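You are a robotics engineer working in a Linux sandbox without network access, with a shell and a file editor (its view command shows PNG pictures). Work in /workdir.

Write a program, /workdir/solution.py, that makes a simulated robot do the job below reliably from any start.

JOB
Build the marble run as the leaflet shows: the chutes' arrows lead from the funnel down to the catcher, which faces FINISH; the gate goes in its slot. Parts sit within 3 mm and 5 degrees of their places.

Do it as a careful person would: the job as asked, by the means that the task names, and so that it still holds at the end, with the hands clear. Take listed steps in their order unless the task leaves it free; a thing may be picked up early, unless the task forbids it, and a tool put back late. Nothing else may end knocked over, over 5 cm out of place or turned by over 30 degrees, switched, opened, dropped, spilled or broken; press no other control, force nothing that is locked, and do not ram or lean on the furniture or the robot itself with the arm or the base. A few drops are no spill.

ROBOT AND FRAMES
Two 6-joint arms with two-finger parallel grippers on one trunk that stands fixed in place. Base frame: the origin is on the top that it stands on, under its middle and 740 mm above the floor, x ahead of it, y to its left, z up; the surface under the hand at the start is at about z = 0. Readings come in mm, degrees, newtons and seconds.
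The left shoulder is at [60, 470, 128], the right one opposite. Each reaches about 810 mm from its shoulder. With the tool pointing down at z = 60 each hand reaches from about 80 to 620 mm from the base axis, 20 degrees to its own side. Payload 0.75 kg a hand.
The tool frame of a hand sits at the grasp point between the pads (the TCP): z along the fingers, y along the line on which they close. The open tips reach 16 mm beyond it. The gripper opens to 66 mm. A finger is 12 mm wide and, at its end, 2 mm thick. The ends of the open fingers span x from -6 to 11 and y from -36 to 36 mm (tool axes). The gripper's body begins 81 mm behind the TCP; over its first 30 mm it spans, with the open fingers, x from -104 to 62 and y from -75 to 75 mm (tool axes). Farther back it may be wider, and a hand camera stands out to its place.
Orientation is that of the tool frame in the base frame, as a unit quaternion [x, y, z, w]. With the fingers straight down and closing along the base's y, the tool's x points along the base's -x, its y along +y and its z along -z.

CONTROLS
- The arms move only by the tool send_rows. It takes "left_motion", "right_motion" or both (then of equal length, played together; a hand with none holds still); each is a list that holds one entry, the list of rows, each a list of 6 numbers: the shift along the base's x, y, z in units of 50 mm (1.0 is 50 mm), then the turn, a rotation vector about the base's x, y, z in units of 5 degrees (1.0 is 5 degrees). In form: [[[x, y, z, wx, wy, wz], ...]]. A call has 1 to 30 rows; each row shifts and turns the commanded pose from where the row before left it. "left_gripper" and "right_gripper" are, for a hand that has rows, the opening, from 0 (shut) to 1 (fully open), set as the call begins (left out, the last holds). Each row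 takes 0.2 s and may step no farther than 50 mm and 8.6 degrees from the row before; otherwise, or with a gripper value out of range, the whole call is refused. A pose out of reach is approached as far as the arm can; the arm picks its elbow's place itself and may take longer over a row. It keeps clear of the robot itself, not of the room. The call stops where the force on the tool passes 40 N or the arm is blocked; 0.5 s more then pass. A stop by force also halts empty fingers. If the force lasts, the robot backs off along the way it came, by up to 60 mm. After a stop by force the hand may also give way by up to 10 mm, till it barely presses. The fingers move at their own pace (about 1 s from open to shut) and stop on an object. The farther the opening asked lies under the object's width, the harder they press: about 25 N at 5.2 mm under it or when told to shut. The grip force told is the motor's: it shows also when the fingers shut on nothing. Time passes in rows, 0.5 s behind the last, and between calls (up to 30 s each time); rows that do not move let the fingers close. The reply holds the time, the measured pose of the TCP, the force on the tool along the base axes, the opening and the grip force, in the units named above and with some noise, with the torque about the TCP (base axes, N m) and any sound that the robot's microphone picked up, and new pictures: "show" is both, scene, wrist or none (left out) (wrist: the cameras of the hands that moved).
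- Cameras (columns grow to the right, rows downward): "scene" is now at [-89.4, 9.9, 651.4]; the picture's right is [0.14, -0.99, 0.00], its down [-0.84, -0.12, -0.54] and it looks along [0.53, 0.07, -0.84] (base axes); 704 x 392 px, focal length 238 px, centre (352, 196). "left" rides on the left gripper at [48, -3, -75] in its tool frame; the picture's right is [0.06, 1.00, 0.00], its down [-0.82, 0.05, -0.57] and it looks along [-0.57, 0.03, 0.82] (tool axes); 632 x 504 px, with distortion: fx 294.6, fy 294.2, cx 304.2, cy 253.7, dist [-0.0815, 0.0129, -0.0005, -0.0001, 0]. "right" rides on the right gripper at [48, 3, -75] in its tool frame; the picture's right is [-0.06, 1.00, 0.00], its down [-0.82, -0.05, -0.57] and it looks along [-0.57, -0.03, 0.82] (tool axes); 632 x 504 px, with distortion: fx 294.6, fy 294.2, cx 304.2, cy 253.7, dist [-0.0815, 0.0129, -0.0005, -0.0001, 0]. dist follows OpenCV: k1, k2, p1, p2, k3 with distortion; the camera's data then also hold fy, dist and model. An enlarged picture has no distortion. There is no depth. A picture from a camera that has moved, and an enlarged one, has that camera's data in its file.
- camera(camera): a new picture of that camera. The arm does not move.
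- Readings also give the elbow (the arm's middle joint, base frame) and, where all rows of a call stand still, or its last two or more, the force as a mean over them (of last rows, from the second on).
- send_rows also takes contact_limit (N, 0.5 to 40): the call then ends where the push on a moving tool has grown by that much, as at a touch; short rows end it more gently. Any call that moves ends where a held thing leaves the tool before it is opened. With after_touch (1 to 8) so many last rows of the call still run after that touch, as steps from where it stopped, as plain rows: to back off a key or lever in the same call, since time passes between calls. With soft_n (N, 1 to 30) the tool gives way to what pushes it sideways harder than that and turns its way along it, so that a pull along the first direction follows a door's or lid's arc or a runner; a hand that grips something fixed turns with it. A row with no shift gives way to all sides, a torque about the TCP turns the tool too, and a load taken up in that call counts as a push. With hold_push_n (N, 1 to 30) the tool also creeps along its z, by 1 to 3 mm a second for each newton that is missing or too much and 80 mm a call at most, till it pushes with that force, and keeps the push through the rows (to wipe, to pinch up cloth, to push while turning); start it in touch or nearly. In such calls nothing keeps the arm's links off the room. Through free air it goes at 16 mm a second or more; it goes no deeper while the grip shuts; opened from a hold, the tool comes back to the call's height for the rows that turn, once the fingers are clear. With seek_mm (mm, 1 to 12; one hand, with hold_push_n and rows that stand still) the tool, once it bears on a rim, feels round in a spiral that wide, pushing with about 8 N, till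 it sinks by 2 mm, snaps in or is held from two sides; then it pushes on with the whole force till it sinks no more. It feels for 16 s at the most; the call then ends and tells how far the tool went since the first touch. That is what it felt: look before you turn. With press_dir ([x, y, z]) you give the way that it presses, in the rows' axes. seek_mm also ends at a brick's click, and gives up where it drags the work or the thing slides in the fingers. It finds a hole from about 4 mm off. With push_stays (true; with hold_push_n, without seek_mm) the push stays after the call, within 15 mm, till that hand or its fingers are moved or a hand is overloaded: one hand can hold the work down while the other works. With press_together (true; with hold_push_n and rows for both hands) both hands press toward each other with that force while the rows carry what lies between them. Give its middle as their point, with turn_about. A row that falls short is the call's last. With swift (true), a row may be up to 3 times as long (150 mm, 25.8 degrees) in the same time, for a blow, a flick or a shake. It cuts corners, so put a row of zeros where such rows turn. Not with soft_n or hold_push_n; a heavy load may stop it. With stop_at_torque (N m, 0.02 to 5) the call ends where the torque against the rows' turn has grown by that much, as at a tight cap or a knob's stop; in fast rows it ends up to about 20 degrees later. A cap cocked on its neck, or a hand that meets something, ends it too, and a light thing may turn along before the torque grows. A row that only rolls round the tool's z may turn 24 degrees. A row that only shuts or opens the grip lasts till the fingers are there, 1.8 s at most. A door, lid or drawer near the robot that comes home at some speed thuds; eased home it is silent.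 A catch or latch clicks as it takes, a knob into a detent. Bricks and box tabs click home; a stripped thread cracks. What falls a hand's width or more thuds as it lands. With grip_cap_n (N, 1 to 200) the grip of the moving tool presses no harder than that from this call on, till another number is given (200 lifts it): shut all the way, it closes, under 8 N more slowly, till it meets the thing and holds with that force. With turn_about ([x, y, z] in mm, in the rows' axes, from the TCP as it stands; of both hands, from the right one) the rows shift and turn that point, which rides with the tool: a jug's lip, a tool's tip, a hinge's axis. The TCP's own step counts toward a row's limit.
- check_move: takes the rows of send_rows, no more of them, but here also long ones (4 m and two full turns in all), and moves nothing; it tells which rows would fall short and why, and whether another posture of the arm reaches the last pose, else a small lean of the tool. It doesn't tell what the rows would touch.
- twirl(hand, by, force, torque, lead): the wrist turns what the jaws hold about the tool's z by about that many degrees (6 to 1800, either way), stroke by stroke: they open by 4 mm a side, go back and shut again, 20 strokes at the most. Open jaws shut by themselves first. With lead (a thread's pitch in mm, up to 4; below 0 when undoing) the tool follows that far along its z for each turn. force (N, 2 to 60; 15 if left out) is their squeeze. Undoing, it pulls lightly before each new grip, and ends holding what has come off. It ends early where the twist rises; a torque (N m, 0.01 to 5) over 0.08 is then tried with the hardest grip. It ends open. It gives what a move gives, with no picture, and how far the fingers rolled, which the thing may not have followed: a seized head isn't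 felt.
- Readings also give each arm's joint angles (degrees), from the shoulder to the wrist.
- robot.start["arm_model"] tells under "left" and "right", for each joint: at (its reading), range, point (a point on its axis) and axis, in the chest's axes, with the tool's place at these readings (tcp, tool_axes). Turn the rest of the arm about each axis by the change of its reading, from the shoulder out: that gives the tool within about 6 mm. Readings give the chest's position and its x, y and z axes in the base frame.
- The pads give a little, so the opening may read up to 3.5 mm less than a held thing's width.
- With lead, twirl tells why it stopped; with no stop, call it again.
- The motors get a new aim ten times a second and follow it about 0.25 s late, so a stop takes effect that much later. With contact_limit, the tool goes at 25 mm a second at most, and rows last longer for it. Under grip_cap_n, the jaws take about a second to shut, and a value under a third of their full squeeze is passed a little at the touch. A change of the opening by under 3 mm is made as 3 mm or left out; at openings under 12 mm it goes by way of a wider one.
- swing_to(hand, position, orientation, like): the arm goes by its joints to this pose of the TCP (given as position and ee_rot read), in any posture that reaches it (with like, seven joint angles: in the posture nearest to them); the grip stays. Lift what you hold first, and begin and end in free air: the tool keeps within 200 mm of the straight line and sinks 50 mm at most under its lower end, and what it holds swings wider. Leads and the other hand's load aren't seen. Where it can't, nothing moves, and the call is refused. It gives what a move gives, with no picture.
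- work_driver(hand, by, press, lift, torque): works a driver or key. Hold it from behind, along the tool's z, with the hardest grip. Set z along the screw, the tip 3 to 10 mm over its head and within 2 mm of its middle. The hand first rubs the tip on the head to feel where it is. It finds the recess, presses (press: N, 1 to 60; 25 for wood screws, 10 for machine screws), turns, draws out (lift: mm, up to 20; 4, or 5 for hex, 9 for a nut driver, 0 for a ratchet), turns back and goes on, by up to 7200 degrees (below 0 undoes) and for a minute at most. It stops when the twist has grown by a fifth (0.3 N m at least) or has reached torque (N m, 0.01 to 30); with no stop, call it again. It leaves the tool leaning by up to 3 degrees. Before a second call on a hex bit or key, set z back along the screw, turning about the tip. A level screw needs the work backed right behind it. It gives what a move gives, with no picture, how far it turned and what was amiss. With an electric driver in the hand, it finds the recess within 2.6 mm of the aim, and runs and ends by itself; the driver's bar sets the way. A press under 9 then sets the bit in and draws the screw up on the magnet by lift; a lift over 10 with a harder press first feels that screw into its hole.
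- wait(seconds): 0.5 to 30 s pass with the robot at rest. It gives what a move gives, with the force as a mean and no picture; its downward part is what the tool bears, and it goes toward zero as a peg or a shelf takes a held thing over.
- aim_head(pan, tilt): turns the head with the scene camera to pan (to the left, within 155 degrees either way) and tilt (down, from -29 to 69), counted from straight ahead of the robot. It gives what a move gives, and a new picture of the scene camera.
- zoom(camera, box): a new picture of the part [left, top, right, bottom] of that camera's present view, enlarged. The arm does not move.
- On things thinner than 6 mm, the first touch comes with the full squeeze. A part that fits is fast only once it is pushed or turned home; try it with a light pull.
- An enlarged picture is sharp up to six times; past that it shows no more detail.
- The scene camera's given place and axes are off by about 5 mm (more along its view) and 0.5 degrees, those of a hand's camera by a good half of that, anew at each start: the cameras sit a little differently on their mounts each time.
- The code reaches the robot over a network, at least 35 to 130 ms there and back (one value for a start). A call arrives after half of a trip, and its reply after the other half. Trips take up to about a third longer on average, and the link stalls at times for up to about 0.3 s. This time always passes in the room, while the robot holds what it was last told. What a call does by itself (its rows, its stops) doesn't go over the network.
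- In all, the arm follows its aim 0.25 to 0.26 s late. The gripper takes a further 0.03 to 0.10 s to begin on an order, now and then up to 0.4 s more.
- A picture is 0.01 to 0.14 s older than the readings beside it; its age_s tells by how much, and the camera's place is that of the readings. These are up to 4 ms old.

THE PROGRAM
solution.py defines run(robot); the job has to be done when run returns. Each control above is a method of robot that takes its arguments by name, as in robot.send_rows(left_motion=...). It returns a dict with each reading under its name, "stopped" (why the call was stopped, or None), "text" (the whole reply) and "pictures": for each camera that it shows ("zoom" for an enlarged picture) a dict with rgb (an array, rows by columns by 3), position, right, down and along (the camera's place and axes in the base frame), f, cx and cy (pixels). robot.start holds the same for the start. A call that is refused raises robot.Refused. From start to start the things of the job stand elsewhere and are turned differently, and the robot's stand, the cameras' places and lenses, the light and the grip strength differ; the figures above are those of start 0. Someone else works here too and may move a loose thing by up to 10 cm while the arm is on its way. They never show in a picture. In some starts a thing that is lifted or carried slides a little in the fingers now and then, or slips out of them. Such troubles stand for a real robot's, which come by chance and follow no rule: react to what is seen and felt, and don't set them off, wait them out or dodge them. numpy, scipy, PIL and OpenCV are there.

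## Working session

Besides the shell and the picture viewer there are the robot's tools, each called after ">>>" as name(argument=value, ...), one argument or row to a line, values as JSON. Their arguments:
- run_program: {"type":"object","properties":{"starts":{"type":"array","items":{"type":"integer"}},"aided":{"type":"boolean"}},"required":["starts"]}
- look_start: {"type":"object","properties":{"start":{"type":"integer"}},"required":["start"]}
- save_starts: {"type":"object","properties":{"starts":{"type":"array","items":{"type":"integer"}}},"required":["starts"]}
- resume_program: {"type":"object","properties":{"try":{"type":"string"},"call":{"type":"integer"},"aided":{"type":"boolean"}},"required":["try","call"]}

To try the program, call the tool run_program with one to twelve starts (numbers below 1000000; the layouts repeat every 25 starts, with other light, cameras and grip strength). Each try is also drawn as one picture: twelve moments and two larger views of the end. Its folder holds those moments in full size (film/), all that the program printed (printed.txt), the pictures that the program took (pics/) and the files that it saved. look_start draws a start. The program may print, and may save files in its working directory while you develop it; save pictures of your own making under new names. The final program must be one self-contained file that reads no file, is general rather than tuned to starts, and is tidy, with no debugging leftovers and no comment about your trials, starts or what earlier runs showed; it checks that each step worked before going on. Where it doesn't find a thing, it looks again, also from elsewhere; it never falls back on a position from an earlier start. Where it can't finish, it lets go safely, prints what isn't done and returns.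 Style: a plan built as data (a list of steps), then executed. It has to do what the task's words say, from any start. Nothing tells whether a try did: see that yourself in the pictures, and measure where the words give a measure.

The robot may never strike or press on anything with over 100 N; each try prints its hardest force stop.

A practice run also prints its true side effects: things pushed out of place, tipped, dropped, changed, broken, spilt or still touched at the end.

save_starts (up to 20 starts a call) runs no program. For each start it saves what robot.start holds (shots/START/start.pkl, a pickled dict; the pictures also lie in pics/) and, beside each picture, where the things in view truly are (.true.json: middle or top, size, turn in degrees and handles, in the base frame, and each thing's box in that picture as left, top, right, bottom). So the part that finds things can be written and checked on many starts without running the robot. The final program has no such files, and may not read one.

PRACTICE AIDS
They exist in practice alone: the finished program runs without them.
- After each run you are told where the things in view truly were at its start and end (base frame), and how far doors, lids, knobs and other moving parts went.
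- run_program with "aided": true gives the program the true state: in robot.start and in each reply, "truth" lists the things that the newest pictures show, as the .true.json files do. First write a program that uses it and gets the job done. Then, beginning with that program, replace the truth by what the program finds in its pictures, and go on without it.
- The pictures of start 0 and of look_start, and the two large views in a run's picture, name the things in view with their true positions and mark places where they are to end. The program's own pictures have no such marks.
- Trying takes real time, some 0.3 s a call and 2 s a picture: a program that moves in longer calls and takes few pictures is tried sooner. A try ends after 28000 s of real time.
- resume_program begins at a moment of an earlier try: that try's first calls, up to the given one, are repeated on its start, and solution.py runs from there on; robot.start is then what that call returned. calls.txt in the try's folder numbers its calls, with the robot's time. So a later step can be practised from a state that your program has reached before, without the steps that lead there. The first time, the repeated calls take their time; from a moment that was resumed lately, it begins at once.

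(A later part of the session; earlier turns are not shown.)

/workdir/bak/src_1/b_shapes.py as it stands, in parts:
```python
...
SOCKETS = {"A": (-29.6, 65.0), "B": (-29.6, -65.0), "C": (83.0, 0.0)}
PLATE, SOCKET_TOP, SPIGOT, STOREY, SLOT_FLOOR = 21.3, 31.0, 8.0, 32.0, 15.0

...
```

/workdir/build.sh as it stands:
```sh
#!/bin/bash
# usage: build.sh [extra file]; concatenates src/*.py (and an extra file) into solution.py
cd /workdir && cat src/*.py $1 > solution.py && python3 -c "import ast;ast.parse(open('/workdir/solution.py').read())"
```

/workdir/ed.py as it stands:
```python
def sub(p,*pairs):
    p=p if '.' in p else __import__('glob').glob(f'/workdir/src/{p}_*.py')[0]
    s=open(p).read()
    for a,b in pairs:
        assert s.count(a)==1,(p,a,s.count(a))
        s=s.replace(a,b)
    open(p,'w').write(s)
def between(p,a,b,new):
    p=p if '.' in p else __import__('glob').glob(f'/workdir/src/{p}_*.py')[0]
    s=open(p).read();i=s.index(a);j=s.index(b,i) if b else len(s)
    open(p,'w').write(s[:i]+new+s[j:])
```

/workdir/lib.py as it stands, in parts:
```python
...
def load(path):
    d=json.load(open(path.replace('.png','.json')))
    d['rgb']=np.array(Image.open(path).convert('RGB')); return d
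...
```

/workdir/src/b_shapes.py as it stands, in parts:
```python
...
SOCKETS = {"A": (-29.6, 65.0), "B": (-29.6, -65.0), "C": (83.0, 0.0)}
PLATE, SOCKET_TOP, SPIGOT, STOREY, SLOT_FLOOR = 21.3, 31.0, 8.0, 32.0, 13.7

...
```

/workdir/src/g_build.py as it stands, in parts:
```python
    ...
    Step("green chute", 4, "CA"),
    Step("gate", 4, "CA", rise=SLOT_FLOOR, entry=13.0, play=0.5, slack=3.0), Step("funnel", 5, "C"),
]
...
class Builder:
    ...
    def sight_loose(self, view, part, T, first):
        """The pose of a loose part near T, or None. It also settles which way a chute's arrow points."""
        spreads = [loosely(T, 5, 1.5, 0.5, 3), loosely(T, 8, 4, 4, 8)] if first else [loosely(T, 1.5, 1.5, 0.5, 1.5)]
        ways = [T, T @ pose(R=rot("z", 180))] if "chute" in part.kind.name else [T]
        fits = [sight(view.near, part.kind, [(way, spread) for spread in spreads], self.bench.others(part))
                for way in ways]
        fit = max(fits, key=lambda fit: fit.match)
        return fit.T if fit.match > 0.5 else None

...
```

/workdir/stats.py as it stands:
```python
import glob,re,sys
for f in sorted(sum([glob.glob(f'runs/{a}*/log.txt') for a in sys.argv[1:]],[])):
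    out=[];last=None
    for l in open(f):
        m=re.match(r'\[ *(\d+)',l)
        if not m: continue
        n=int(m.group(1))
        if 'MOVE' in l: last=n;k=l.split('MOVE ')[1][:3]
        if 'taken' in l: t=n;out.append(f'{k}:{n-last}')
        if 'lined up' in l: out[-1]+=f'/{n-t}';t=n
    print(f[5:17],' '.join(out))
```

```bash
cd /workdir && for s in 154 127 130 133 134; do grep -A60 "MOVE gate.*CA4" runs/023_start$s/log.txt | grep -v "  fit " | grep -E "home|seated|lined|pressed|HOME" | head -4| cut -c1-150; done; python3 - <<'E'
import json
for x in json.load(open('/workdir/shots/0/pics/000_scene.true.json'))['things']:
    if 'gate' in x['name'] or 'chute' in x['name']: print(x)
E
grep -E "^\[(16[3-9]|17[0-9]) " runs/023_start133/log.txt | grep -E "sight|MOVE|LOW" | head -12; grep -B3 "seated" runs/023_start133/log.txt | grep "sight gate"; grep -B3 "seated" runs/023_start134/log.txt | grep "sight gate"
```

```text
[204  584s]    lined up [-0.4  0.7 19.3  0.5  0.   0.1] hold [ 1.5  0.  -1.7 -0.1  0.8  0. ] place-belief [ 0.7 -0.7 -0.6]
[205  587s]    pressed [ 0.6 -0.4  6.6] F [-2.7  0.4 10.7]
[207  588s]    home [ 0.1  0.1  2.4 -0.1  1.1  0.1]
[210  592s]    seated [ 0.8  0.1  0.9 -0.   1.4 -0.1] 0.93
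[211  576s]    lined up [ 0.3  0.9 17.6 -0.  -0.1 -0.1] hold [ 1.   0.  -0.8 -0.   0.2 -0. ] place-belief [ 0.5  0.2 -0.1]
[212  580s]    pressed [ 0.6 -0.5  6.4] F [-2.  -0.7  9.4]
[214  581s]    home [-0.1  0.   1.9  0.3  1.1 -0.1]
[217  585s]    seated [-0.2  0.1  1.7  0.1  0.6 -0. ] 0.99
[196  538s]    lined up [ 0.4  0.6 17.5  0.  -0.3  0. ] hold [-0.3  0.  -1.4  0.1  0.2  0. ] place-belief [ 0.4  0.1 -0.1]
[197  541s]    pressed [ 0.1 -0.   6. ] F [ 4.  16.5  5.5]
[199  542s]    home [-0.2 -0.4  1.7 -0.7  0.1  0.1]
[202  547s]    seated [ 0.7 -0.3  1.2  0.   1.4  0.1] 0.96
[236  598s]    lined up [-0.3 -0.4 16.  -0.1 -0.3 -0.2] hold [ 0.5  0.   1.1  0.   1.6 -0.1] place-belief [ 0.8  0.4 -0.5]
[237  602s]    pressed [ 0.1 -1.1  6.8] F [-0.9 -0.1  8.1]
[239  603s]    home [ 0.3  0.4  2.   0.2  0.9 -0.9]
[242  607s]    seated [ 0.2  0.1  2.1 -0.1  0.6 -0.4] 0.85
[209  580s]    lined up [ 0.5  0.  16.8  0.2 -0.1 -0.2] hold [-1.1 -0.  -0.6 -0.2 -0.2 -0.1] place-belief [ 0.7  0.5 -0.2]
[210  583s]    pressed [ 0.2 -1.   6.7] F [-1.9  1.4  8.2]
[212  584s]    home [ 0.1  0.3  2.1 -0.3  0.9 -0.1]
[215  589s]    seated [ 1.   0.3  1.6 -0.2  1.6  0. ] 0.89
{'name': 'marble chute', 'centre': [509.0, 296.0, 20.0], 'size': [168.0, 38.0, 40.0], 'yaw': -178.0, 'tilt': 0, 'foot_top_z': [0.0, 40.0], 'box': [291, 124, 311, 163]}
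{'name': 'marble chute', 'centre': [370.0, -233.0, 20.0], 'size': [168.0, 38.0, 40.0], 'yaw': -101.0, 'tilt': 0, 'foot_top_z': [0.0, 40.0], 'box': [424, 177, 481, 203]}
{'name': 'marble chute', 'centre': [589.0, 427.0, 20.0], 'size': [168.0, 38.0, 40.0], 'yaw': 83.0, 'tilt': 0, 'foot_top_z': [0.0, 40.0], 'box': [253, 116, 296, 135]}
{'name': 'marble chute', 'centre': [533.0, -359.0, 20.0], 'size': [168.0, 38.0, 40.0], 'yaw': -102.0, 'tilt': 0, 'foot_top_z': [0.0, 40.0], 'box': [459, 144, 513, 168]}
{'name': 'start gate', 'centre': [471.0, -371.0, 7.0], 'size': [14.0, 21.0, 33.0], 'yaw': 110.0, 'tilt': 90, 'foot_top_z': [0.0, 14.0], 'box': [483, 168, 496, 176]}
{'name': 'gate rest', 'centre': [451.0, -339.0, 8.0], 'size': [44.0, 44.0, 15.0], 'yaw': -120.0, 'tilt': 0, 'foot_top_z': [0.0, 15.0], 'box': [470, 170, 488, 185]}
[164  465s]       fit sight green chute 0.87 n 414 
[164  465s]       fit sight green chute 0.82 n 421 
[164  465s]     LOW loose green chute [82. 87.]
[165  468s]       fit sight green chute 0.81 n 406 
[165  468s]       fit sight green chute 0.67 n 381 
[169  480s]       fit sight green chute 0.89 n 381 
[170  483s]       fit sight green chute 0.86 n 380 
[172  487s]       fit sight green chute 0.88 n 380 
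[174  491s]       fit sight green chute 0.88 n 377 
[174  491s] MOVE gate(153,-284,7 t90) -> STAGE [ 124.  -223.2] t90 right cost 10.0 (0.0,0.5) lean 15,15 plan 1s
[177  503s]       fit sight gate 0.88 n 152 
[179  506s]       fit sight gate 0.00 n 152 
[242  607s]       fit sight gate 0.85 n 87 
[215  589s]       fit sight gate 0.89 n 74 
```

```bash
cd /workdir && Z=220 C=3 S=440 python3 show.py 133 177 179 236 239 242 164 && cp pics/m1.png pics/m2.png; grep -E "^\[(17[4-9]|19[6-9]|20[0-9]) " runs/023_start133/log.txt | cut -c1-200 | head -20
```

```text
[174  491s]       fit None 0.90 825 [-0.1 -0.5 -0.2  0.   0.1 -0. ]
[174  491s]       fit green 0.88 377 [ 0.1 -0.2  0.3 -0.3  0.  -0.4]
[174  491s]       fit sight green chute 0.88 n 377 
[174  491s]    seated [ 0.1 -0.2  0.3 -0.3  0.  -0.4] 0.88
[174  491s] MOVE gate(153,-284,7 t90) -> STAGE [ 124.  -223.2] t90 right cost 10.0 (0.0,0.5) lean 15,15 plan 1s
[177  503s]       fit yellow 0.88 152 [ 1.6  0.1 -0.   0.2 -0.  -0.1]
[177  503s]       fit sight gate 0.88 n 152 
[179  506s]       fit yellow 0.00 152 [-0.1  0.2  0.2 -0.1 -0.   0. ]
[179  506s]       fit sight gate 0.00 n 152 
[179  506s]     LOW loose gate [0.]
[179  506s]   TROUBLE the gate is not where it was
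[199  519s]       fit sight green chute 0.93 n 470 scene
[199  519s] survey 6s board [340.7  40.8  -0.2] leaflet [540.7  20.6   1.7] wall 742 done 10 missing {} | funnel(273,334,16) gate(194,-194,7 t90)
[199  519s] MOVE gate(194,-194,7 t90) -> STAGE [ 212.1 -217.5] t90 right cost 9.8 (0.3,0.0) lean 0,0 plan 0s
[201  532s]       fit yellow 0.88 143 [-1.   0.5 -0.3 -0.2  0.   0.1]
[201  532s]       fit sight gate 0.88 n 143 
[203  535s]       fit yellow 0.79 139 [ 0.3 -0.2 -0.2 -0.2  0.1  0. ]
[203  535s]       fit sight gate 0.79 n 139 
[205  539s]    taken gap 19.9 hold [ 0.3  0.  -1.1  0.   0.2  0. ]
[208  548s]       fit yellow 0.73 139 [ 0.2  0.  -0.   0.1 -0.8  0. ]
```

View /workdir/pics/m1.png

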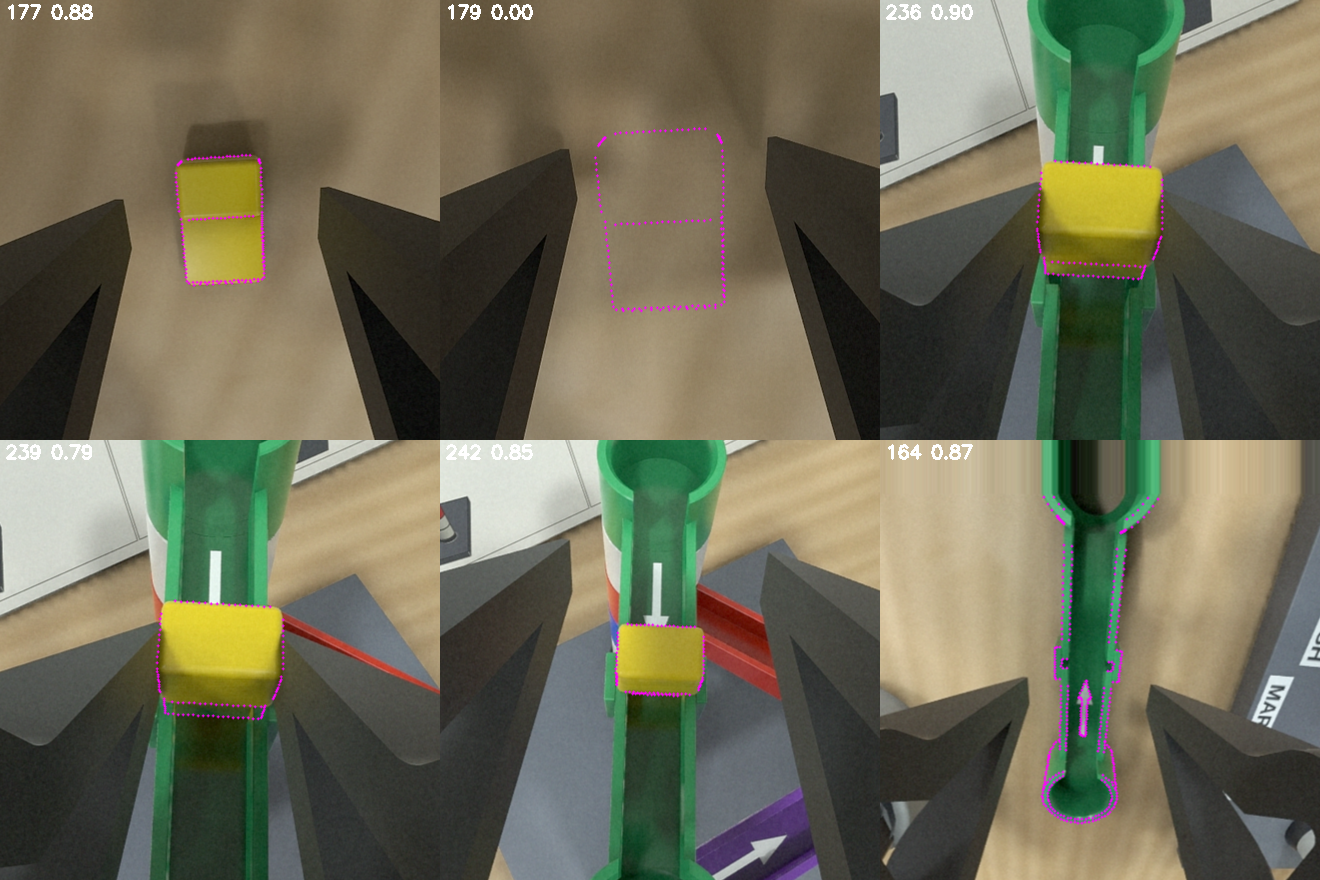

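```bash
cd /workdir && python3 - <<'E'
from ed import *
sub('b',('21.3, 31.0, 8.0, 32.0, 13.7','21.3, 31.0, 8.0, 32.0, 15.0'))
sub('g',('entry=13.0, play=0.5, slack=3.0','entry=12.0, play=0.5, slack=2.2'),
('''        fit = max(fits, key=lambda fit: fit.match)
        return fit.T if fit.match > 0.5 else None''','''        fit = fits[-1] if fits[-1].match > fits[0].match + 0.02 else fits[0]
        return fit.T if fit.match > 0.5 else None'''))
E
./build.sh devlog.py
```

```text
(no output)
```

>>> run_program(
  starts=[163,140,131,135,136,137,141,142],
)

```text
start 163: the program ran to its end; ended at 586 s after 213 calls; force stops 0; side effects: none; picture: runs/024_start163/film.png
truly, at the start (base frame, mm): tower column middle [87.0, -183.0, 20.0], turned -88.0 degrees; tower column middle [-41.0, -388.0, 20.0], turned 157.0 degrees; tower column middle [88.0, -258.0, 20.0], turned -126.0 degrees; tower column middle [371.0, 233.0, 20.0], turned -140.0 degrees; tower column middle [-89.0, 160.0, 20.0], turned 108.0 degrees; marble chute middle [118.0, 220.0, 20.0], turned -113.0 degrees; marble chute middle [187.0, -296.0, 20.0], turned 94.0 degrees; marble chute middle [280.0, 205.0, 20.0], turned -88.0 degrees; marble chute middle [340.0, -377.0, 20.0], turned -31.0 degrees; marble catcher middle [136.0, 349.0, 20.0], turned -174.0 degrees; start funnel middle [310.0, 444.0, 16.0], turned -31.0 degrees; start gate middle [261.0, -225.0, 7.0], turned -15.0 degrees; marble run leaflet middle [454.0, -74.0, 133.0], turned -82.0 degrees; gate rest middle [205.0, -445.0, 8.0], turned -90.0 degrees; marble run board middle [185.0, -20.0, 16.0], turned -90.0 degrees
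truly, at the end (base frame, mm): tower column middle [155.0, -85.0, 43.0], turned -103.0 degrees; tower column middle [266.0, -20.0, 139.0], turned 53.0 degrees; tower column middle [154.0, -85.0, 75.0], turned -127.0 degrees; tower column middle [267.0, -20.0, 43.0], turned -171.0 degrees; tower column middle [154.0, 45.0, 107.0], turned 153.0 degrees; marble chute middle [211.0, 13.0, 75.0], turned 150.0 degrees; marble chute middle [210.0, -52.0, 107.0], turned 30.0 degrees; marble chute middle [154.0, -20.0, 139.0], turned -90.0 degrees; marble chute middle [210.0, 13.0, 171.0], turned 150.0 degrees; marble catcher middle [138.0, 45.0, 43.0], turned 180.0 degrees; start funnel middle [266.0, -20.0, 199.0], turned 59.0 degrees; start gate middle [209.0, 13.0, 181.0], turned 150.0 degrees; long spacer middle [125.0, 710.0, 17.0], turned -90.0 degrees; medium spacer middle [125.0, 650.0, 12.0], turned -90.0 degrees; medium spacer middle [185.0, 710.0, 12.0], turned -90.0 degrees; short spacer middle [185.0, 650.0, 6.0], turned -90.0 degrees
The marble run is built.

start 140: the program ran to its end; ended at 662 s after 244 calls; force stops 0; side effects: none; picture: runs/024_start140/film.png
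truly, at the start (base frame, mm): tower column middle [133.0, 33.0, 20.0], turned 171.0 degrees; tower column middle [425.0, -524.0, 20.0], turned -75.0 degrees; tower column middle [209.0, -287.0, 20.0], turned -117.0 degrees; tower column middle [230.0, 430.0, 20.0], turned 48.0 degrees; tower column middle [272.0, 161.0, 20.0], turned 128.0 degrees; marble chute middle [386.0, 259.0, 20.0], turned 14.0 degrees; marble chute middle [222.0, -203.0, 20.0], turned 178.0 degrees; marble chute middle [540.0, 422.0, 20.0], turned -42.0 degrees; marble chute middle [434.0, -250.0, 20.0], turned 84.0 degrees; marble catcher middle [151.0, 288.0, 20.0], turned -129.0 degrees; start funnel middle [406.0, 145.0, 16.0], turned -174.0 degrees; start gate middle [276.0, -272.0, 7.0], turned -173.0 degrees; gate rest middle [355.0, -445.0, 8.0], turned -90.0 degrees; crank handle middle [385.0, 575.0, 13.0], turned -90.0 degrees; thumb nut middle [305.0, 585.0, 7.0], turned -90.0 degrees; medium spacer middle [275.0, 650.0, 12.0], turned -90.0 degrees
truly, at the end (base frame, mm): tower column middle [418.0, -20.0, 139.0], turned 52.0 degrees; tower column middle [305.0, -85.0, 75.0], turned 0.0 degrees; tower column middle [305.0, -85.0, 43.0], turned -103.0 degrees; tower column middle [306.0, 45.0, 107.0], turned -27.0 degrees; tower column middle [418.0, -20.0, 43.0], turned -22.0 degrees; marble chute middle [362.0, 12.0, 75.0], turned 150.0 degrees; marble chute middle [362.0, -53.0, 107.0], turned 30.0 degrees; marble chute middle [305.0, -20.0, 139.0], turned -90.0 degrees; marble chute middle [362.0, 12.0, 171.0], turned 150.0 degrees; marble catcher middle [288.0, 45.0, 43.0], turned 180.0 degrees; start funnel middle [418.0, -20.0, 199.0], turned -129.0 degrees;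 start gate middle [361.0, 12.0, 181.0], turned -30.0 degrees; long spacer middle [275.0, 710.0, 17.0], turned -90.0 degrees; medium spacer middle [275.0, 650.0, 12.0], turned -90.0 degrees; short spacer middle [275.0, 770.0, 6.0], turned -90.0 degrees; thumb nut middle [305.0, 585.0, 7.0], turned -90.0 degrees
The marble run is built.

start 131: the program ran to its end; ended at 663 s after 265 calls; force stops 0; side effects: none; picture: runs/024_start131/film.png
truly, at the start (base frame, mm): tower column middle [364.0, -241.0, 20.0], turned 40.0 degrees; tower column middle [204.0, -187.0, 20.0], turned -75.0 degrees; tower column middle [263.0, -449.0, 20.0], turned 85.0 degrees; tower column middle [292.0, -137.0, 20.0], turned -20.0 degrees; tower column middle [96.0, 191.0, 20.0], turned 133.0 degrees; marble chute middle [322.0, 289.0, 20.0], turned 179.0 degrees; marble chute middle [149.0, -288.0, 20.0], turned 24.0 degrees; marble chute middle [381.0, 438.0, 20.0], turned -96.0 degrees; marble chute middle [404.0, -500.0, 20.0], turned -155.0 degrees; marble catcher middle [235.0, 459.0, 20.0], turned -119.0 degrees; start funnel middle [541.0, 449.0, 16.0], turned 79.0 degrees; start gate middle [503.0, -192.0, 7.0], turned 178.0 degrees; marble run board middle [335.0, 30.0, 16.0], turned -90.0 degrees; marble run leaflet middle [587.0, 168.0, 133.0], turned -86.0 degrees; gate rest middle [355.0, -395.0, 8.0], turned -90.0 degrees
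truly, at the end (base frame, mm): tower column middle [418.0, 31.0, 139.0], turned -81.0 degrees; tower column middle [418.0, 30.0, 43.0], turned 135.0 degrees; tower column middle [305.0, -35.0, 43.0], turned 116.0 degrees; tower column middle [306.0, -35.0, 75.0], turned -21.0 degrees; tower column middle [305.0, 95.0, 107.0], turned 164.0 degrees; marble chute middle [361.0, 63.0, 75.0], turned 150.0 degrees; marble chute middle [362.0, -2.0, 107.0], turned 30.0 degrees; marble chute middle [305.0, 30.0, 139.0], turned -90.0 degrees; marble chute middle [361.0, 63.0, 171.0], turned 150.0 degrees; marble catcher middle [288.0, 95.0, 43.0], turned -180.0 degrees; start funnel middle [418.0, 30.0, 199.0], turned 124.0 degrees; start gate middle [361.0, 62.0, 181.0], turned -30.0 degrees; medium spacer middle [275.0, 700.0, 12.0], turned -90.0 degrees; long spacer middle [275.0, 760.0, 17.0], turned -90.0 degrees; thumb nut middle [305.0, 635.0, 7.0], turned -90.0 degrees; short spacer middle [335.0, 700.0, 6.0], turned -90.0 degrees
Trouble: the column is not where it was
The marble run is built.

start 135: the program ran to its end; ended at 634 s after 252 calls; force stops 0; side effects: none; picture: runs/024_start135/film.png
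truly, at the start (base frame, mm): tower column middle [284.0, -152.0, 20.0], turned -28.0 degrees; tower column middle [494.0, -387.0, 20.0], turned 114.0 degrees; tower column middle [305.0, -233.0, 20.0], turned 84.0 degrees; tower column middle [362.0, 433.0, 20.0], turned 34.0 degrees; tower column middle [224.0, 427.0, 20.0], turned -155.0 degrees; marble chute middle [139.0, 198.0, 20.0], turned -84.0 degrees; marble chute middle [414.0, -217.0, 20.0], turned 83.0 degrees; marble chute middle [275.0, 296.0, 20.0], turned -108.0 degrees; marble chute middle [244.0, -334.0, 20.0], turned 177.0 degrees; marble catcher middle [568.0, 401.0, 20.0], turned -55.0 degrees; start funnel middle [399.0, 511.0, 16.0], turned 21.0 degrees; start gate middle [78.0, -104.0, 7.0], turned 112.0 degrees; marble run board middle [335.0, 30.0, 16.0], turned -90.0 degrees; marble run leaflet middle [582.0, 40.0, 133.0], turned -92.0 degrees; gate rest middle [355.0, -395.0, 8.0], turned -90.0 degrees
truly, at the end (base frame, mm): tower column middle [418.0, 30.0, 43.0], turned -163.0 degrees; tower column middle [305.0, -35.0, 43.0], turned 159.0 degrees; tower column middle [305.0, -35.0, 75.0], turned 84.0 degrees; tower column middle [418.0, 30.0, 139.0], turned 140.0 degrees; tower column middle [305.0, 95.0, 107.0], turned 160.0 degrees; marble chute middle [361.0, 62.0, 75.0], turned 150.0 degrees; marble chute middle [361.0, -3.0, 107.0], turned 30.0 degrees; marble chute middle [305.0, 30.0, 139.0], turned -90.0 degrees; marble chute middle [361.0, 62.0, 171.0], turned 150.0 degrees; marble catcher middle [288.0, 95.0, 43.0], turned 180.0 degrees; start funnel middle [417.0, 30.0, 199.0], turned -174.0 degrees; start gate middle [361.0, 62.0, 181.0], turned -30.0 degrees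; medium spacer middle [275.0, 700.0, 12.0], turned -90.0 degrees; long spacer middle [275.0, 760.0, 17.0], turned -90.0 degrees; thumb nut middle [305.0, 635.0, 7.0], turned -90.0 degrees; short spacer middle [335.0, 700.0, 6.0], turned -90.0 degrees
The marble run is built.

start 136: the program ran to its end; ended at 603 s after 222 calls; force stops 0; side effects: none; picture: runs/024_start136/film.png
truly, at the start (base frame, mm): tower column middle [396.0, -220.0, 20.0], turned 3.0 degrees; tower column middle [208.0, -285.0, 20.0], turned -59.0 degrees; tower column middle [501.0, -489.0, 20.0], turned -38.0 degrees; tower column middle [197.0, 103.0, 20.0], turned 157.0 degrees; tower column middle [260.0, 121.0, 20.0], turned -11.0 degrees; marble chute middle [145.0, 291.0, 20.0], turned 4.0 degrees; marble chute middle [244.0, -467.0, 20.0], turned -76.0 degrees; marble chute middle [444.0, 184.0, 20.0], turned 30.0 degrees; marble chute middle [407.0, -354.0, 20.0], turned -59.0 degrees; marble catcher middle [242.0, 403.0, 20.0], turned 147.0 degrees; start funnel middle [361.0, 365.0, 16.0], turned -149.0 degrees; start gate middle [301.0, -280.0, 7.0], turned -171.0 degrees; marble run board middle [335.0, -70.0, 16.0], turned -90.0 degrees; marble run leaflet middle [601.0, -114.0, 133.0], turned -95.0 degrees; gate rest middle [355.0, -495.0, 8.0], turned -90.0 degrees
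truly, at the end (base frame, mm): tower column middle [418.0, -70.0, 43.0], turned -26.0 degrees; tower column middle [305.0, -135.0, 43.0], turned -58.0 degrees; tower column middle [306.0, -135.0, 75.0], turned 6.0 degrees; tower column middle [418.0, -69.0, 139.0], turned 127.0 degrees; tower column middle [305.0, -5.0, 107.0], turned 63.0 degrees; marble chute middle [361.0, -37.0, 75.0], turned 150.0 degrees; marble chute middle [362.0, -102.0, 107.0], turned 30.0 degrees; marble chute middle [305.0, -70.0, 139.0], turned -90.0 degrees; marble chute middle [362.0, -37.0, 171.0], turned 150.0 degrees; marble catcher middle [288.0, -5.0, 43.0], turned -180.0 degrees; start funnel middle [418.0, -69.0, 199.0], turned 1.0 degrees; start gate middle [362.0, -37.0, 181.0], turned -29.0 degrees; long spacer middle [275.0, 660.0, 17.0], turned -90.0 degrees; medium spacer middle [275.0, 600.0, 12.0], turned -90.0 degrees; short spacer middle [275.0, 720.0, 6.0], turned -90.0 degrees; medium spacer middle [335.0, 660.0, 12.0], turned -90.0 degrees
The marble run is built.

start 137: the program ran to its end; ended at 568 s after 215 calls; force stops 0; side effects: none; picture: runs/024_start137/film.png
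truly, at the start (base frame, mm): tower column middle [247.0, -378.0, 20.0], turned 146.0 degrees; tower column middle [107.0, -123.0, 20.0], turned -125.0 degrees; tower column middle [332.0, -230.0, 20.0], turned 80.0 degrees; tower column middle [127.0, 325.0, 20.0], turned 161.0 degrees; tower column middle [334.0, 169.0, 20.0], turned 104.0 degrees; marble chute middle [316.0, 92.0, 20.0], turned 179.0 degrees; marble chute middle [343.0, -359.0, 20.0], turned -96.0 degrees; marble chute middle [540.0, 200.0, 20.0], turned -5.0 degrees; marble chute middle [437.0, -319.0, 20.0], turned 88.0 degrees; marble catcher middle [327.0, 419.0, 20.0], turned 17.0 degrees; start funnel middle [295.0, 250.0, 16.0], turned -101.0 degrees; start gate middle [593.0, -441.0, 7.0], turned -71.0 degrees; marble run board middle [335.0, -70.0, 16.0], turned -90.0 degrees; marble run leaflet middle [616.0, -81.0, 133.0], turned -93.0 degrees; gate rest middle [355.0, -495.0, 8.0], turned -90.0 degrees
truly, at the end (base frame, mm): tower column middle [305.0, -135.0, 43.0], turned 161.0 degrees; tower column middle [305.0, -135.0, 75.0], turned -155.0 degrees; tower column middle [418.0, -70.0, 43.0], turned 64.0 degrees; tower column middle [418.0, -70.0, 139.0], turned -51.0 degrees; tower column middle [305.0, -5.0, 107.0], turned -167.0 degrees; marble chute middle [361.0, -37.0, 75.0], turned 150.0 degrees; marble chute middle [361.0, -103.0, 107.0], turned 30.0 degrees; marble chute middle [305.0, -70.0, 139.0], turned -90.0 degrees; marble chute middle [361.0, -38.0, 171.0], turned 150.0 degrees; marble catcher middle [288.0, -5.0, 43.0], turned -180.0 degrees; start funnel middle [418.0, -70.0, 199.0], turned 49.0 degrees; start gate middle [361.0, -38.0, 181.0], turned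 -30.0 degrees; long spacer middle [275.0, 660.0, 17.0], turned -90.0 degrees; medium spacer middle [275.0, 600.0, 12.0], turned -90.0 degrees; short spacer middle [275.0, 720.0, 6.0], turned -90.0 degrees; medium spacer middle [335.0, 660.0, 12.0], turned -90.0 degrees
The marble run is built.

start 141: the program ran to its end; ended at 702 s after 314 calls; force stops 0; side effects: none; picture: runs/024_start141/film.png
truly, at the start (base frame, mm): tower column middle [174.0, -377.0, 20.0], turned -138.0 degrees; tower column middle [355.0, -381.0, 20.0], turned 113.0 degrees; tower column middle [398.0, -277.0, 20.0], turned 4.0 degrees; tower column middle [352.0, 287.0, 20.0], turned 77.0 degrees; tower column middle [375.0, 187.0, 20.0], turned 97.0 degrees; marble chute middle [274.0, 165.0, 20.0], turned 59.0 degrees; marble chute middle [262.0, -357.0, 20.0], turned 97.0 degrees; marble chute middle [475.0, 311.0, 20.0], turned -95.0 degrees; marble chute middle [406.0, -553.0, 20.0], turned 77.0 degrees; marble catcher middle [111.0, 256.0, 20.0], turned -78.0 degrees; start funnel middle [233.0, 328.0, 16.0], turned -153.0 degrees; start gate middle [166.0, -307.0, 7.0], turned -121.0 degrees; marble run board middle [285.0, -70.0, 16.0], turned -90.0 degrees; marble run leaflet middle [567.0, -80.0, 133.0], turned -94.0 degrees; gate rest middle [305.0, -495.0, 8.0], turned -90.0 degrees
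truly, at the end (base frame, mm): tower column middle [255.0, -135.0, 43.0], turned -122.0 degrees; tower column middle [368.0, -71.0, 139.0], turned 157.0 degrees; tower column middle [255.0, -135.0, 75.0], turned 20.0 degrees; tower column middle [256.0, -6.0, 107.0], turned 49.0 degrees; tower column middle [368.0, -70.0, 43.0], turned -142.0 degrees; marble chute middle [311.0, -38.0, 75.0], turned 150.0 degrees; marble chute middle [311.0, -103.0, 107.0], turned 30.0 degrees; marble chute middle [255.0, -71.0, 139.0], turned -90.0 degrees; marble chute middle [312.0, -39.0, 171.0], turned 150.0 degrees; marble catcher middle [238.0, -5.0, 43.0], turned -180.0 degrees; start funnel middle [368.0, -72.0, 199.0], turned -33.0 degrees; start gate middle [311.0, -38.0, 181.0], turned -30.0 degrees; long spacer middle [225.0, 660.0, 17.0], turned -90.0 degrees; medium spacer middle [225.0, 600.0, 12.0], turned -90.0 degrees; short spacer middle [225.0, 720.0, 6.0], turned -90.0 degrees; medium spacer middle [285.0, 660.0, 12.0], turned -90.0 degrees
Trouble: the gate does not go in
The marble run is built.

start 142: the program ran to its end; ended at 681 s after 275 calls; force stops 0; side effects: none; picture: runs/024_start142/film.png
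truly, at the start (base frame, mm): tower column middle [122.0, -217.0, 20.0], turned -179.0 degrees; tower column middle [243.0, -313.0, 20.0], turned 118.0 degrees; tower column middle [510.0, -470.0, 20.0], turned -43.0 degrees; tower column middle [540.0, 398.0, 20.0], turned -176.0 degrees; tower column middle [135.0, 303.0, 20.0], turned 89.0 degrees; marble chute middle [339.0, 217.0, 20.0], turned -88.0 degrees; marble chute middle [342.0, -296.0, 20.0], turned 60.0 degrees; marble chute middle [424.0, 267.0, 20.0], turned -80.0 degrees; marble chute middle [471.0, -338.0, 20.0], turned -90.0 degrees; marble catcher middle [269.0, 355.0, 20.0], turned -85.0 degrees; start funnel middle [207.0, 238.0, 16.0], turned 84.0 degrees; start gate middle [385.0, -171.0, 7.0], turned 120.0 degrees; marble run board middle [335.0, -20.0, 16.0], turned -90.0 degrees; marble run leaflet middle [628.0, -36.0, 133.0], turned -91.0 degrees; crank handle middle [385.0, 575.0, 13.0], turned -90.0 degrees; thumb nut middle [305.0, 585.0, 7.0], turned -90.0 degrees
truly, at the end (base frame, mm): tower column middle [418.0, -20.0, 139.0], turned -58.0 degrees; tower column middle [306.0, -85.0, 75.0], turned 133.0 degrees; tower column middle [305.0, -85.0, 43.0], turned 17.0 degrees; tower column middle [418.0, -20.0, 43.0], turned -99.0 degrees; tower column middle [306.0, 45.0, 107.0], turned 132.0 degrees; marble chute middle [362.0, 13.0, 75.0], turned 150.0 degrees; marble chute middle [362.0, -52.0, 107.0], turned 30.0 degrees; marble chute middle [306.0, -20.0, 139.0], turned -90.0 degrees; marble chute middle [362.0, 12.0, 171.0], turned 150.0 degrees; marble catcher middle [288.0, 45.0, 43.0], turned -180.0 degrees; start funnel middle [419.0, -20.0, 199.0], turned -156.0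 degrees; start gate middle [362.0, 12.0, 181.0], turned -30.0 degrees; long spacer middle [275.0, 710.0, 17.0], turned -90.0 degrees; medium spacer middle [275.0, 650.0, 12.0], turned -90.0 degrees; short spacer middle [275.0, 770.0, 6.0], turned -90.0 degrees; thumb nut middle [305.0, 585.0, 7.0], turned -90.0 degrees
Trouble: the left arm is held up
The marble run is built.
```

```bash
cd /workdir; for s in 163 140 131 135 136 137 142; do echo == $s; ./L $s | head -12; done; python3 stats.py 024; grep -A400 "MOVE gate" runs/024_start141/log.txt | grep -v "  fit " | cut -c1-150 | head -50
```

```text
== 163
[213  585s] end; real 870 cpu 105 picture calls 134 373 other calls 348
== 140
[ 43  134s]     LOW loose catcher [0.]
[ 43  134s]   hand search catcher 1s catcher(181,220,19)
[ 43  134s]   REPLAN
[168  502s]     LOW loose green chute [69. 77.]
[244  660s] end; real 958 cpu 87 picture calls 147 399 other calls 439
== 131
[ 55  168s]     LOW loose column [0.]
[ 55  168s]   hand search column 3s 
[ 55  168s]   TROUBLE the column is not where it was
[170  469s]   SLID [ 0.5  0.  -3.5 -0.1 -2.  -0.1] gap 27.0
[201  549s]   SLID [-4.3 -0.2 -0.  -0.   1.7  0.7] gap 19.9
[265  661s] end; real 938 cpu 98 picture calls 172 431 other calls 355
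== 135
[121  335s]     LOW loose column [8.]
[121  335s]   hand search column 1s column(352,383,19)
[121  335s]   REPLAN
[169  475s]     LOW loose green chute [73. 81.]
[252  632s] end; real 907 cpu 84 picture calls 160 413 other calls 355
== 136
[156  466s]     LOW loose green chute [73. 75.]
[222  601s] end; real 904 cpu 80 picture calls 143 387 other calls 389
== 137
[215  566s] end; real 901 cpu 81 picture calls 139 391 other calls 378
== 142
[ 76  223s]   SLID [ 1.   0.1  2.9 -0.2  3.2  0. ] gap 36.7
[ 77  225s]   NOT HOME [-3.  -0.9 23.2 -0.8  4.6  0.1]
[169  487s]     LOW loose green chute [71. 79.]
[198  561s]   TROUBLE the left arm is held up
[275  680s] end; real 949 cpu 98 picture calls 176 420 other calls 384
024_start131 cat:5/2 col:4/2 col:4/3 blu:5/4 col:5/5 red:4/2 col:5/2 pur:4/2 col:5/2 gre:4 gre:7/6 gat:7 gat:8/13 fun:5/2
024_start135 cat:5/2 col:7/5 col:4/4 blu:5/3 col:7/3 red:5/4 col:4/3 pur:4/2 col:4/2 gre:8 gre:6/3 gat:9 gat:8/10 fun:5/3
024_start136 cat:5/3 col:5/4 col:4/4 blu:5/4 col:6/4 red:4/3 col:5/3 pur:5/4 col:6/2 gre:4/3 gat:8/9 fun:5/3
024_start137 cat:5/3 col:5/2 col:4/2 blu:6/3 col:6/2 red:6/2 col:5/2 pur:4/2 col:4/4 gre:6/3 gat:7/11 fun:5/3
024_start140 cat:5/2 col:6/2 col:5/6 blu:4/2 col:5/2 red:5/5 col:5/3 pur:4/3 col:7/3 gre:4 gre:5/2 gat:8 gat:8/5 fun:5/3
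024_start141 cat:5/3 col:5/2 col:5/2 blu:6/3 col:5/2 red:4/6 col:5/5 pur:4/3 col:5/3 gre:4/2 gat:6 gat:10/11/12/10/7/10 gat:6/6 fun:5/4
024_start142 cat:5/3 col:5/2 col:5/2/6 blu:4/3 col:5/3 red:4/4 col:5/3 pur:4/3 col:6/2 gre:7 gre:7/3 gat:7 gat:7/11 fun:5/3
024_start163 cat:5/2 col:5/2 col:5/3 blu:4/2 col:5/2 red:4/2 col:6/3 pur:4/3 col:5 col:4/2 gre:4/5 gat:6/5 fun:5/2
[158  438s] MOVE gate(171,-305,7 t90) -> STAGE [ 124.  -223.2] t90 right cost 9.3 (0.0,0.5) lean 15,15 plan 1s
[164  452s]    taken gap 19.8 hold [ 0.1  0.  -0.7  0.  -0.3  0. ]
[168  462s]    pressed [0.9 2.4 3.9] F [ 0.5 -3.1 15.9]
[171  467s] MOVE gate(121,-205,8 t90) -> CA4 left cost 1.8 (0.0,1.4) lean 35,55 plan 0s
[181  488s]    taken gap 20.2 hold [ 1.1  0.  -0.2  0.   0.2  0. ]
[192  506s]    lined up [ 0.   0.7 16.6 -0.1  0.  -0.3] hold [ 1.6 -0.1 -1.9 -0.2  0.4 -0. ] place-belief [-0.   0.3 -0.4]
[193  510s]    pressed [ 1.  -0.7  5.7] F [-0.8 -1.1  8.2]
[195  511s]   SLID [-1.3 -0.7  3.  -1.2  6.4  0.6] gap 20.2
[196  516s]    pressed [ 0.8 -0.5 17.5] F [-5.3 11.4  9.2]
[199  519s]   NOT HOME [-0.6 -0.8 23.3  0.4  2.2  0.2]
[200  519s]   SLID [ 1.4  0.6 -4.1  1.  -6.9 -0.4] gap 20.2
[204  524s]    lined up [ 1.8  0.2 17.4  0.6  0.   0. ] hold [ 1.7 -0.5 -2.3 -0.7  0.6 -0.3] place-belief [ 1.  -1.  -0.3]
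[205  527s]    pressed [0.1 0.4 5.7] F [-0.2 -1.2  6.9]
[207  528s]   SLID [-1.3 -0.1  3.2  0.4  6.5 -0. ] gap 20.2
[208  533s]    pressed [ 0.4  0.1 18.2] F [-4.8  9.7  8.5]
[211  537s]   NOT HOME [ 0.1 -0.2 23.2 -0.2  2.4 -0.1]
[212  537s]   SLID [ 1.3 -0.2 -4.   0.4 -6.9 -0.2] gap 20.2
[214  540s]    lined up [-1.2  0.3 15.9  0.4  0.   0.2] hold [ 1.6 -0.  -1.9 -0.1  0.5  0. ] place-belief [ 0.2 -1.4 -0.5]
[215  543s]    pressed [ 1.3 -1.5 18.4] F [-0.2 -2.6 13.2]
[218  547s]   NOT HOME [-4.4  2.7 33.7  1.1  2.2 -0.6]
[221  549s]    lined up [ 2.2 -0.2 19.1 -0.3  0.5 -0.1] hold [ 1.6 -0.1 -1.8 -0.1  0.4 -0. ] place-belief [ 0.7 -1.3 -0.3]
[222  552s]    pressed [ 0.  -0.2  5.6] F [-0.4 -0.5  6.3]
[224  553s]   SLID [-1.2 -1.1  3.4 -1.8  6.5  0.8] gap 20.2
[225  558s]    pressed [ 1.8 -0.  17.5] F [-4.6 10.6  9.1]
[228  562s]   NOT HOME [ 0.9  0.3 23.   2.3  2.1 -0.4]
[229  562s]   SLID [ 1.3 -0.  -3.8 -0.1 -6.8 -0.1] gap 20.2
[231  565s]    lined up [-2.7 -0.6 17.5  0.8 -0.6 -0.1] hold [ 1.5 -0.  -1.5 -0.1  0.3  0. ] place-belief [-0.4 -0.6 -0.5]
[232  569s]    pressed [ 1.1 -2.1 18.3] F [-0.4 -3.6 14.7]
[235  572s]   NOT HOME [-4.3  0.7 31.3  0.7  2.1 -0.6]
[235  572s]   TROUBLE the gate does not go in
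[241  591s]    pressed [0.5 0.  2.4] F [-2.7  0.9  6.1]
[263  606s] survey 7s board [287.9 -67.4   0.2] leaflet [483.8 -70.8  -3.9] wall 688 done 10 missing {} | funnel(233,331,15) gate(461,210,6 t90)
[263  606s] MOVE gate(461,210,6 t90) -> CA4 left cost 6.2 (0.5,5.4) lean 35,55 plan 0s
[269  625s]    taken gap 19.8 hold [-0.3  0.   0.1  0.  -0.3  0. ]
[275  644s]    lined up [-0.2 -0.2 18.2  0.3  0.  -0. ] hold [ 0.9  0.  -1.7  0.1 -0.1  0.2] place-belief [-0.2 -0.9 -0.3]
[276  647s]    pressed [ 0.5 -1.2  5.3] F [-1.  -1.1 10. ]
[278  648s]    home [ 0.3  0.5  1.   0.7  0.8 -0.9]
[281  652s]    seated [ 1.2 -0.   0.6  0.2  0.5 -0.1] 0.96
[281  652s] MOVE funnel(233,331,15) -> C5 left cost 2.3 (0.0,0.5) lean 40,40 plan 0s
[286  667s]    taken gap 56.0 hold [ 0.3  0.  -1.1  0.  -0.1  0. ]
[290  680s]    lined up [ 0.6 -0.4  9.4  0.1 -0.4 -0. ] hold [ 0.3  0.1 -1.1  0.  -0.1  0. ] place-belief [ 0.2 -1.7 -0.6]
[291  683s]    pressed [-0.1  0.4  5.1] F [ 6.9 -7.8  2. ]
[292  684s]    home [-0.1 -0.3  0.2 -0.4  0.3 -0.2]
[294  688s]    seated [-0.2 -0.2 -0.2  0.3 -0.1 -0. ] 0.91
[314  701s] survey 4s board [287.9 -67.4   0.2] leaflet [483.8 -70.8  -3.9] wall 688 done 12 missing {} | 
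[314  701s] end; real 1316 cpu 111 picture calls 218 607 other calls 554
```

```bash
cd /workdir && wc -l src/*.py solution.py && cat build.sh && ls runs | tail -12 && ls bak
```

```text
   107 src/a_geom.py
   251 src/b_shapes.py
   294 src/c_vision.py
   285 src/d_bench.py
   214 src/e_arm.py
   231 src/f_plan.py
   432 src/g_build.py
  1904 solution.py
  3718 total
#!/bin/bash
# usage: build.sh [extra file]; concatenates src/*.py (and an extra file) into solution.py
cd /workdir && cat src/*.py $1 > solution.py && python3 -c "import ast;ast.parse(open('/workdir/solution.py').read())"
023_start134
023_start140
023_start154
023_start163
024_start131
024_start135
024_start136
024_start137
024_start140
024_start141
024_start142
024_start163
src_0
src_1
src_2
src_3
```

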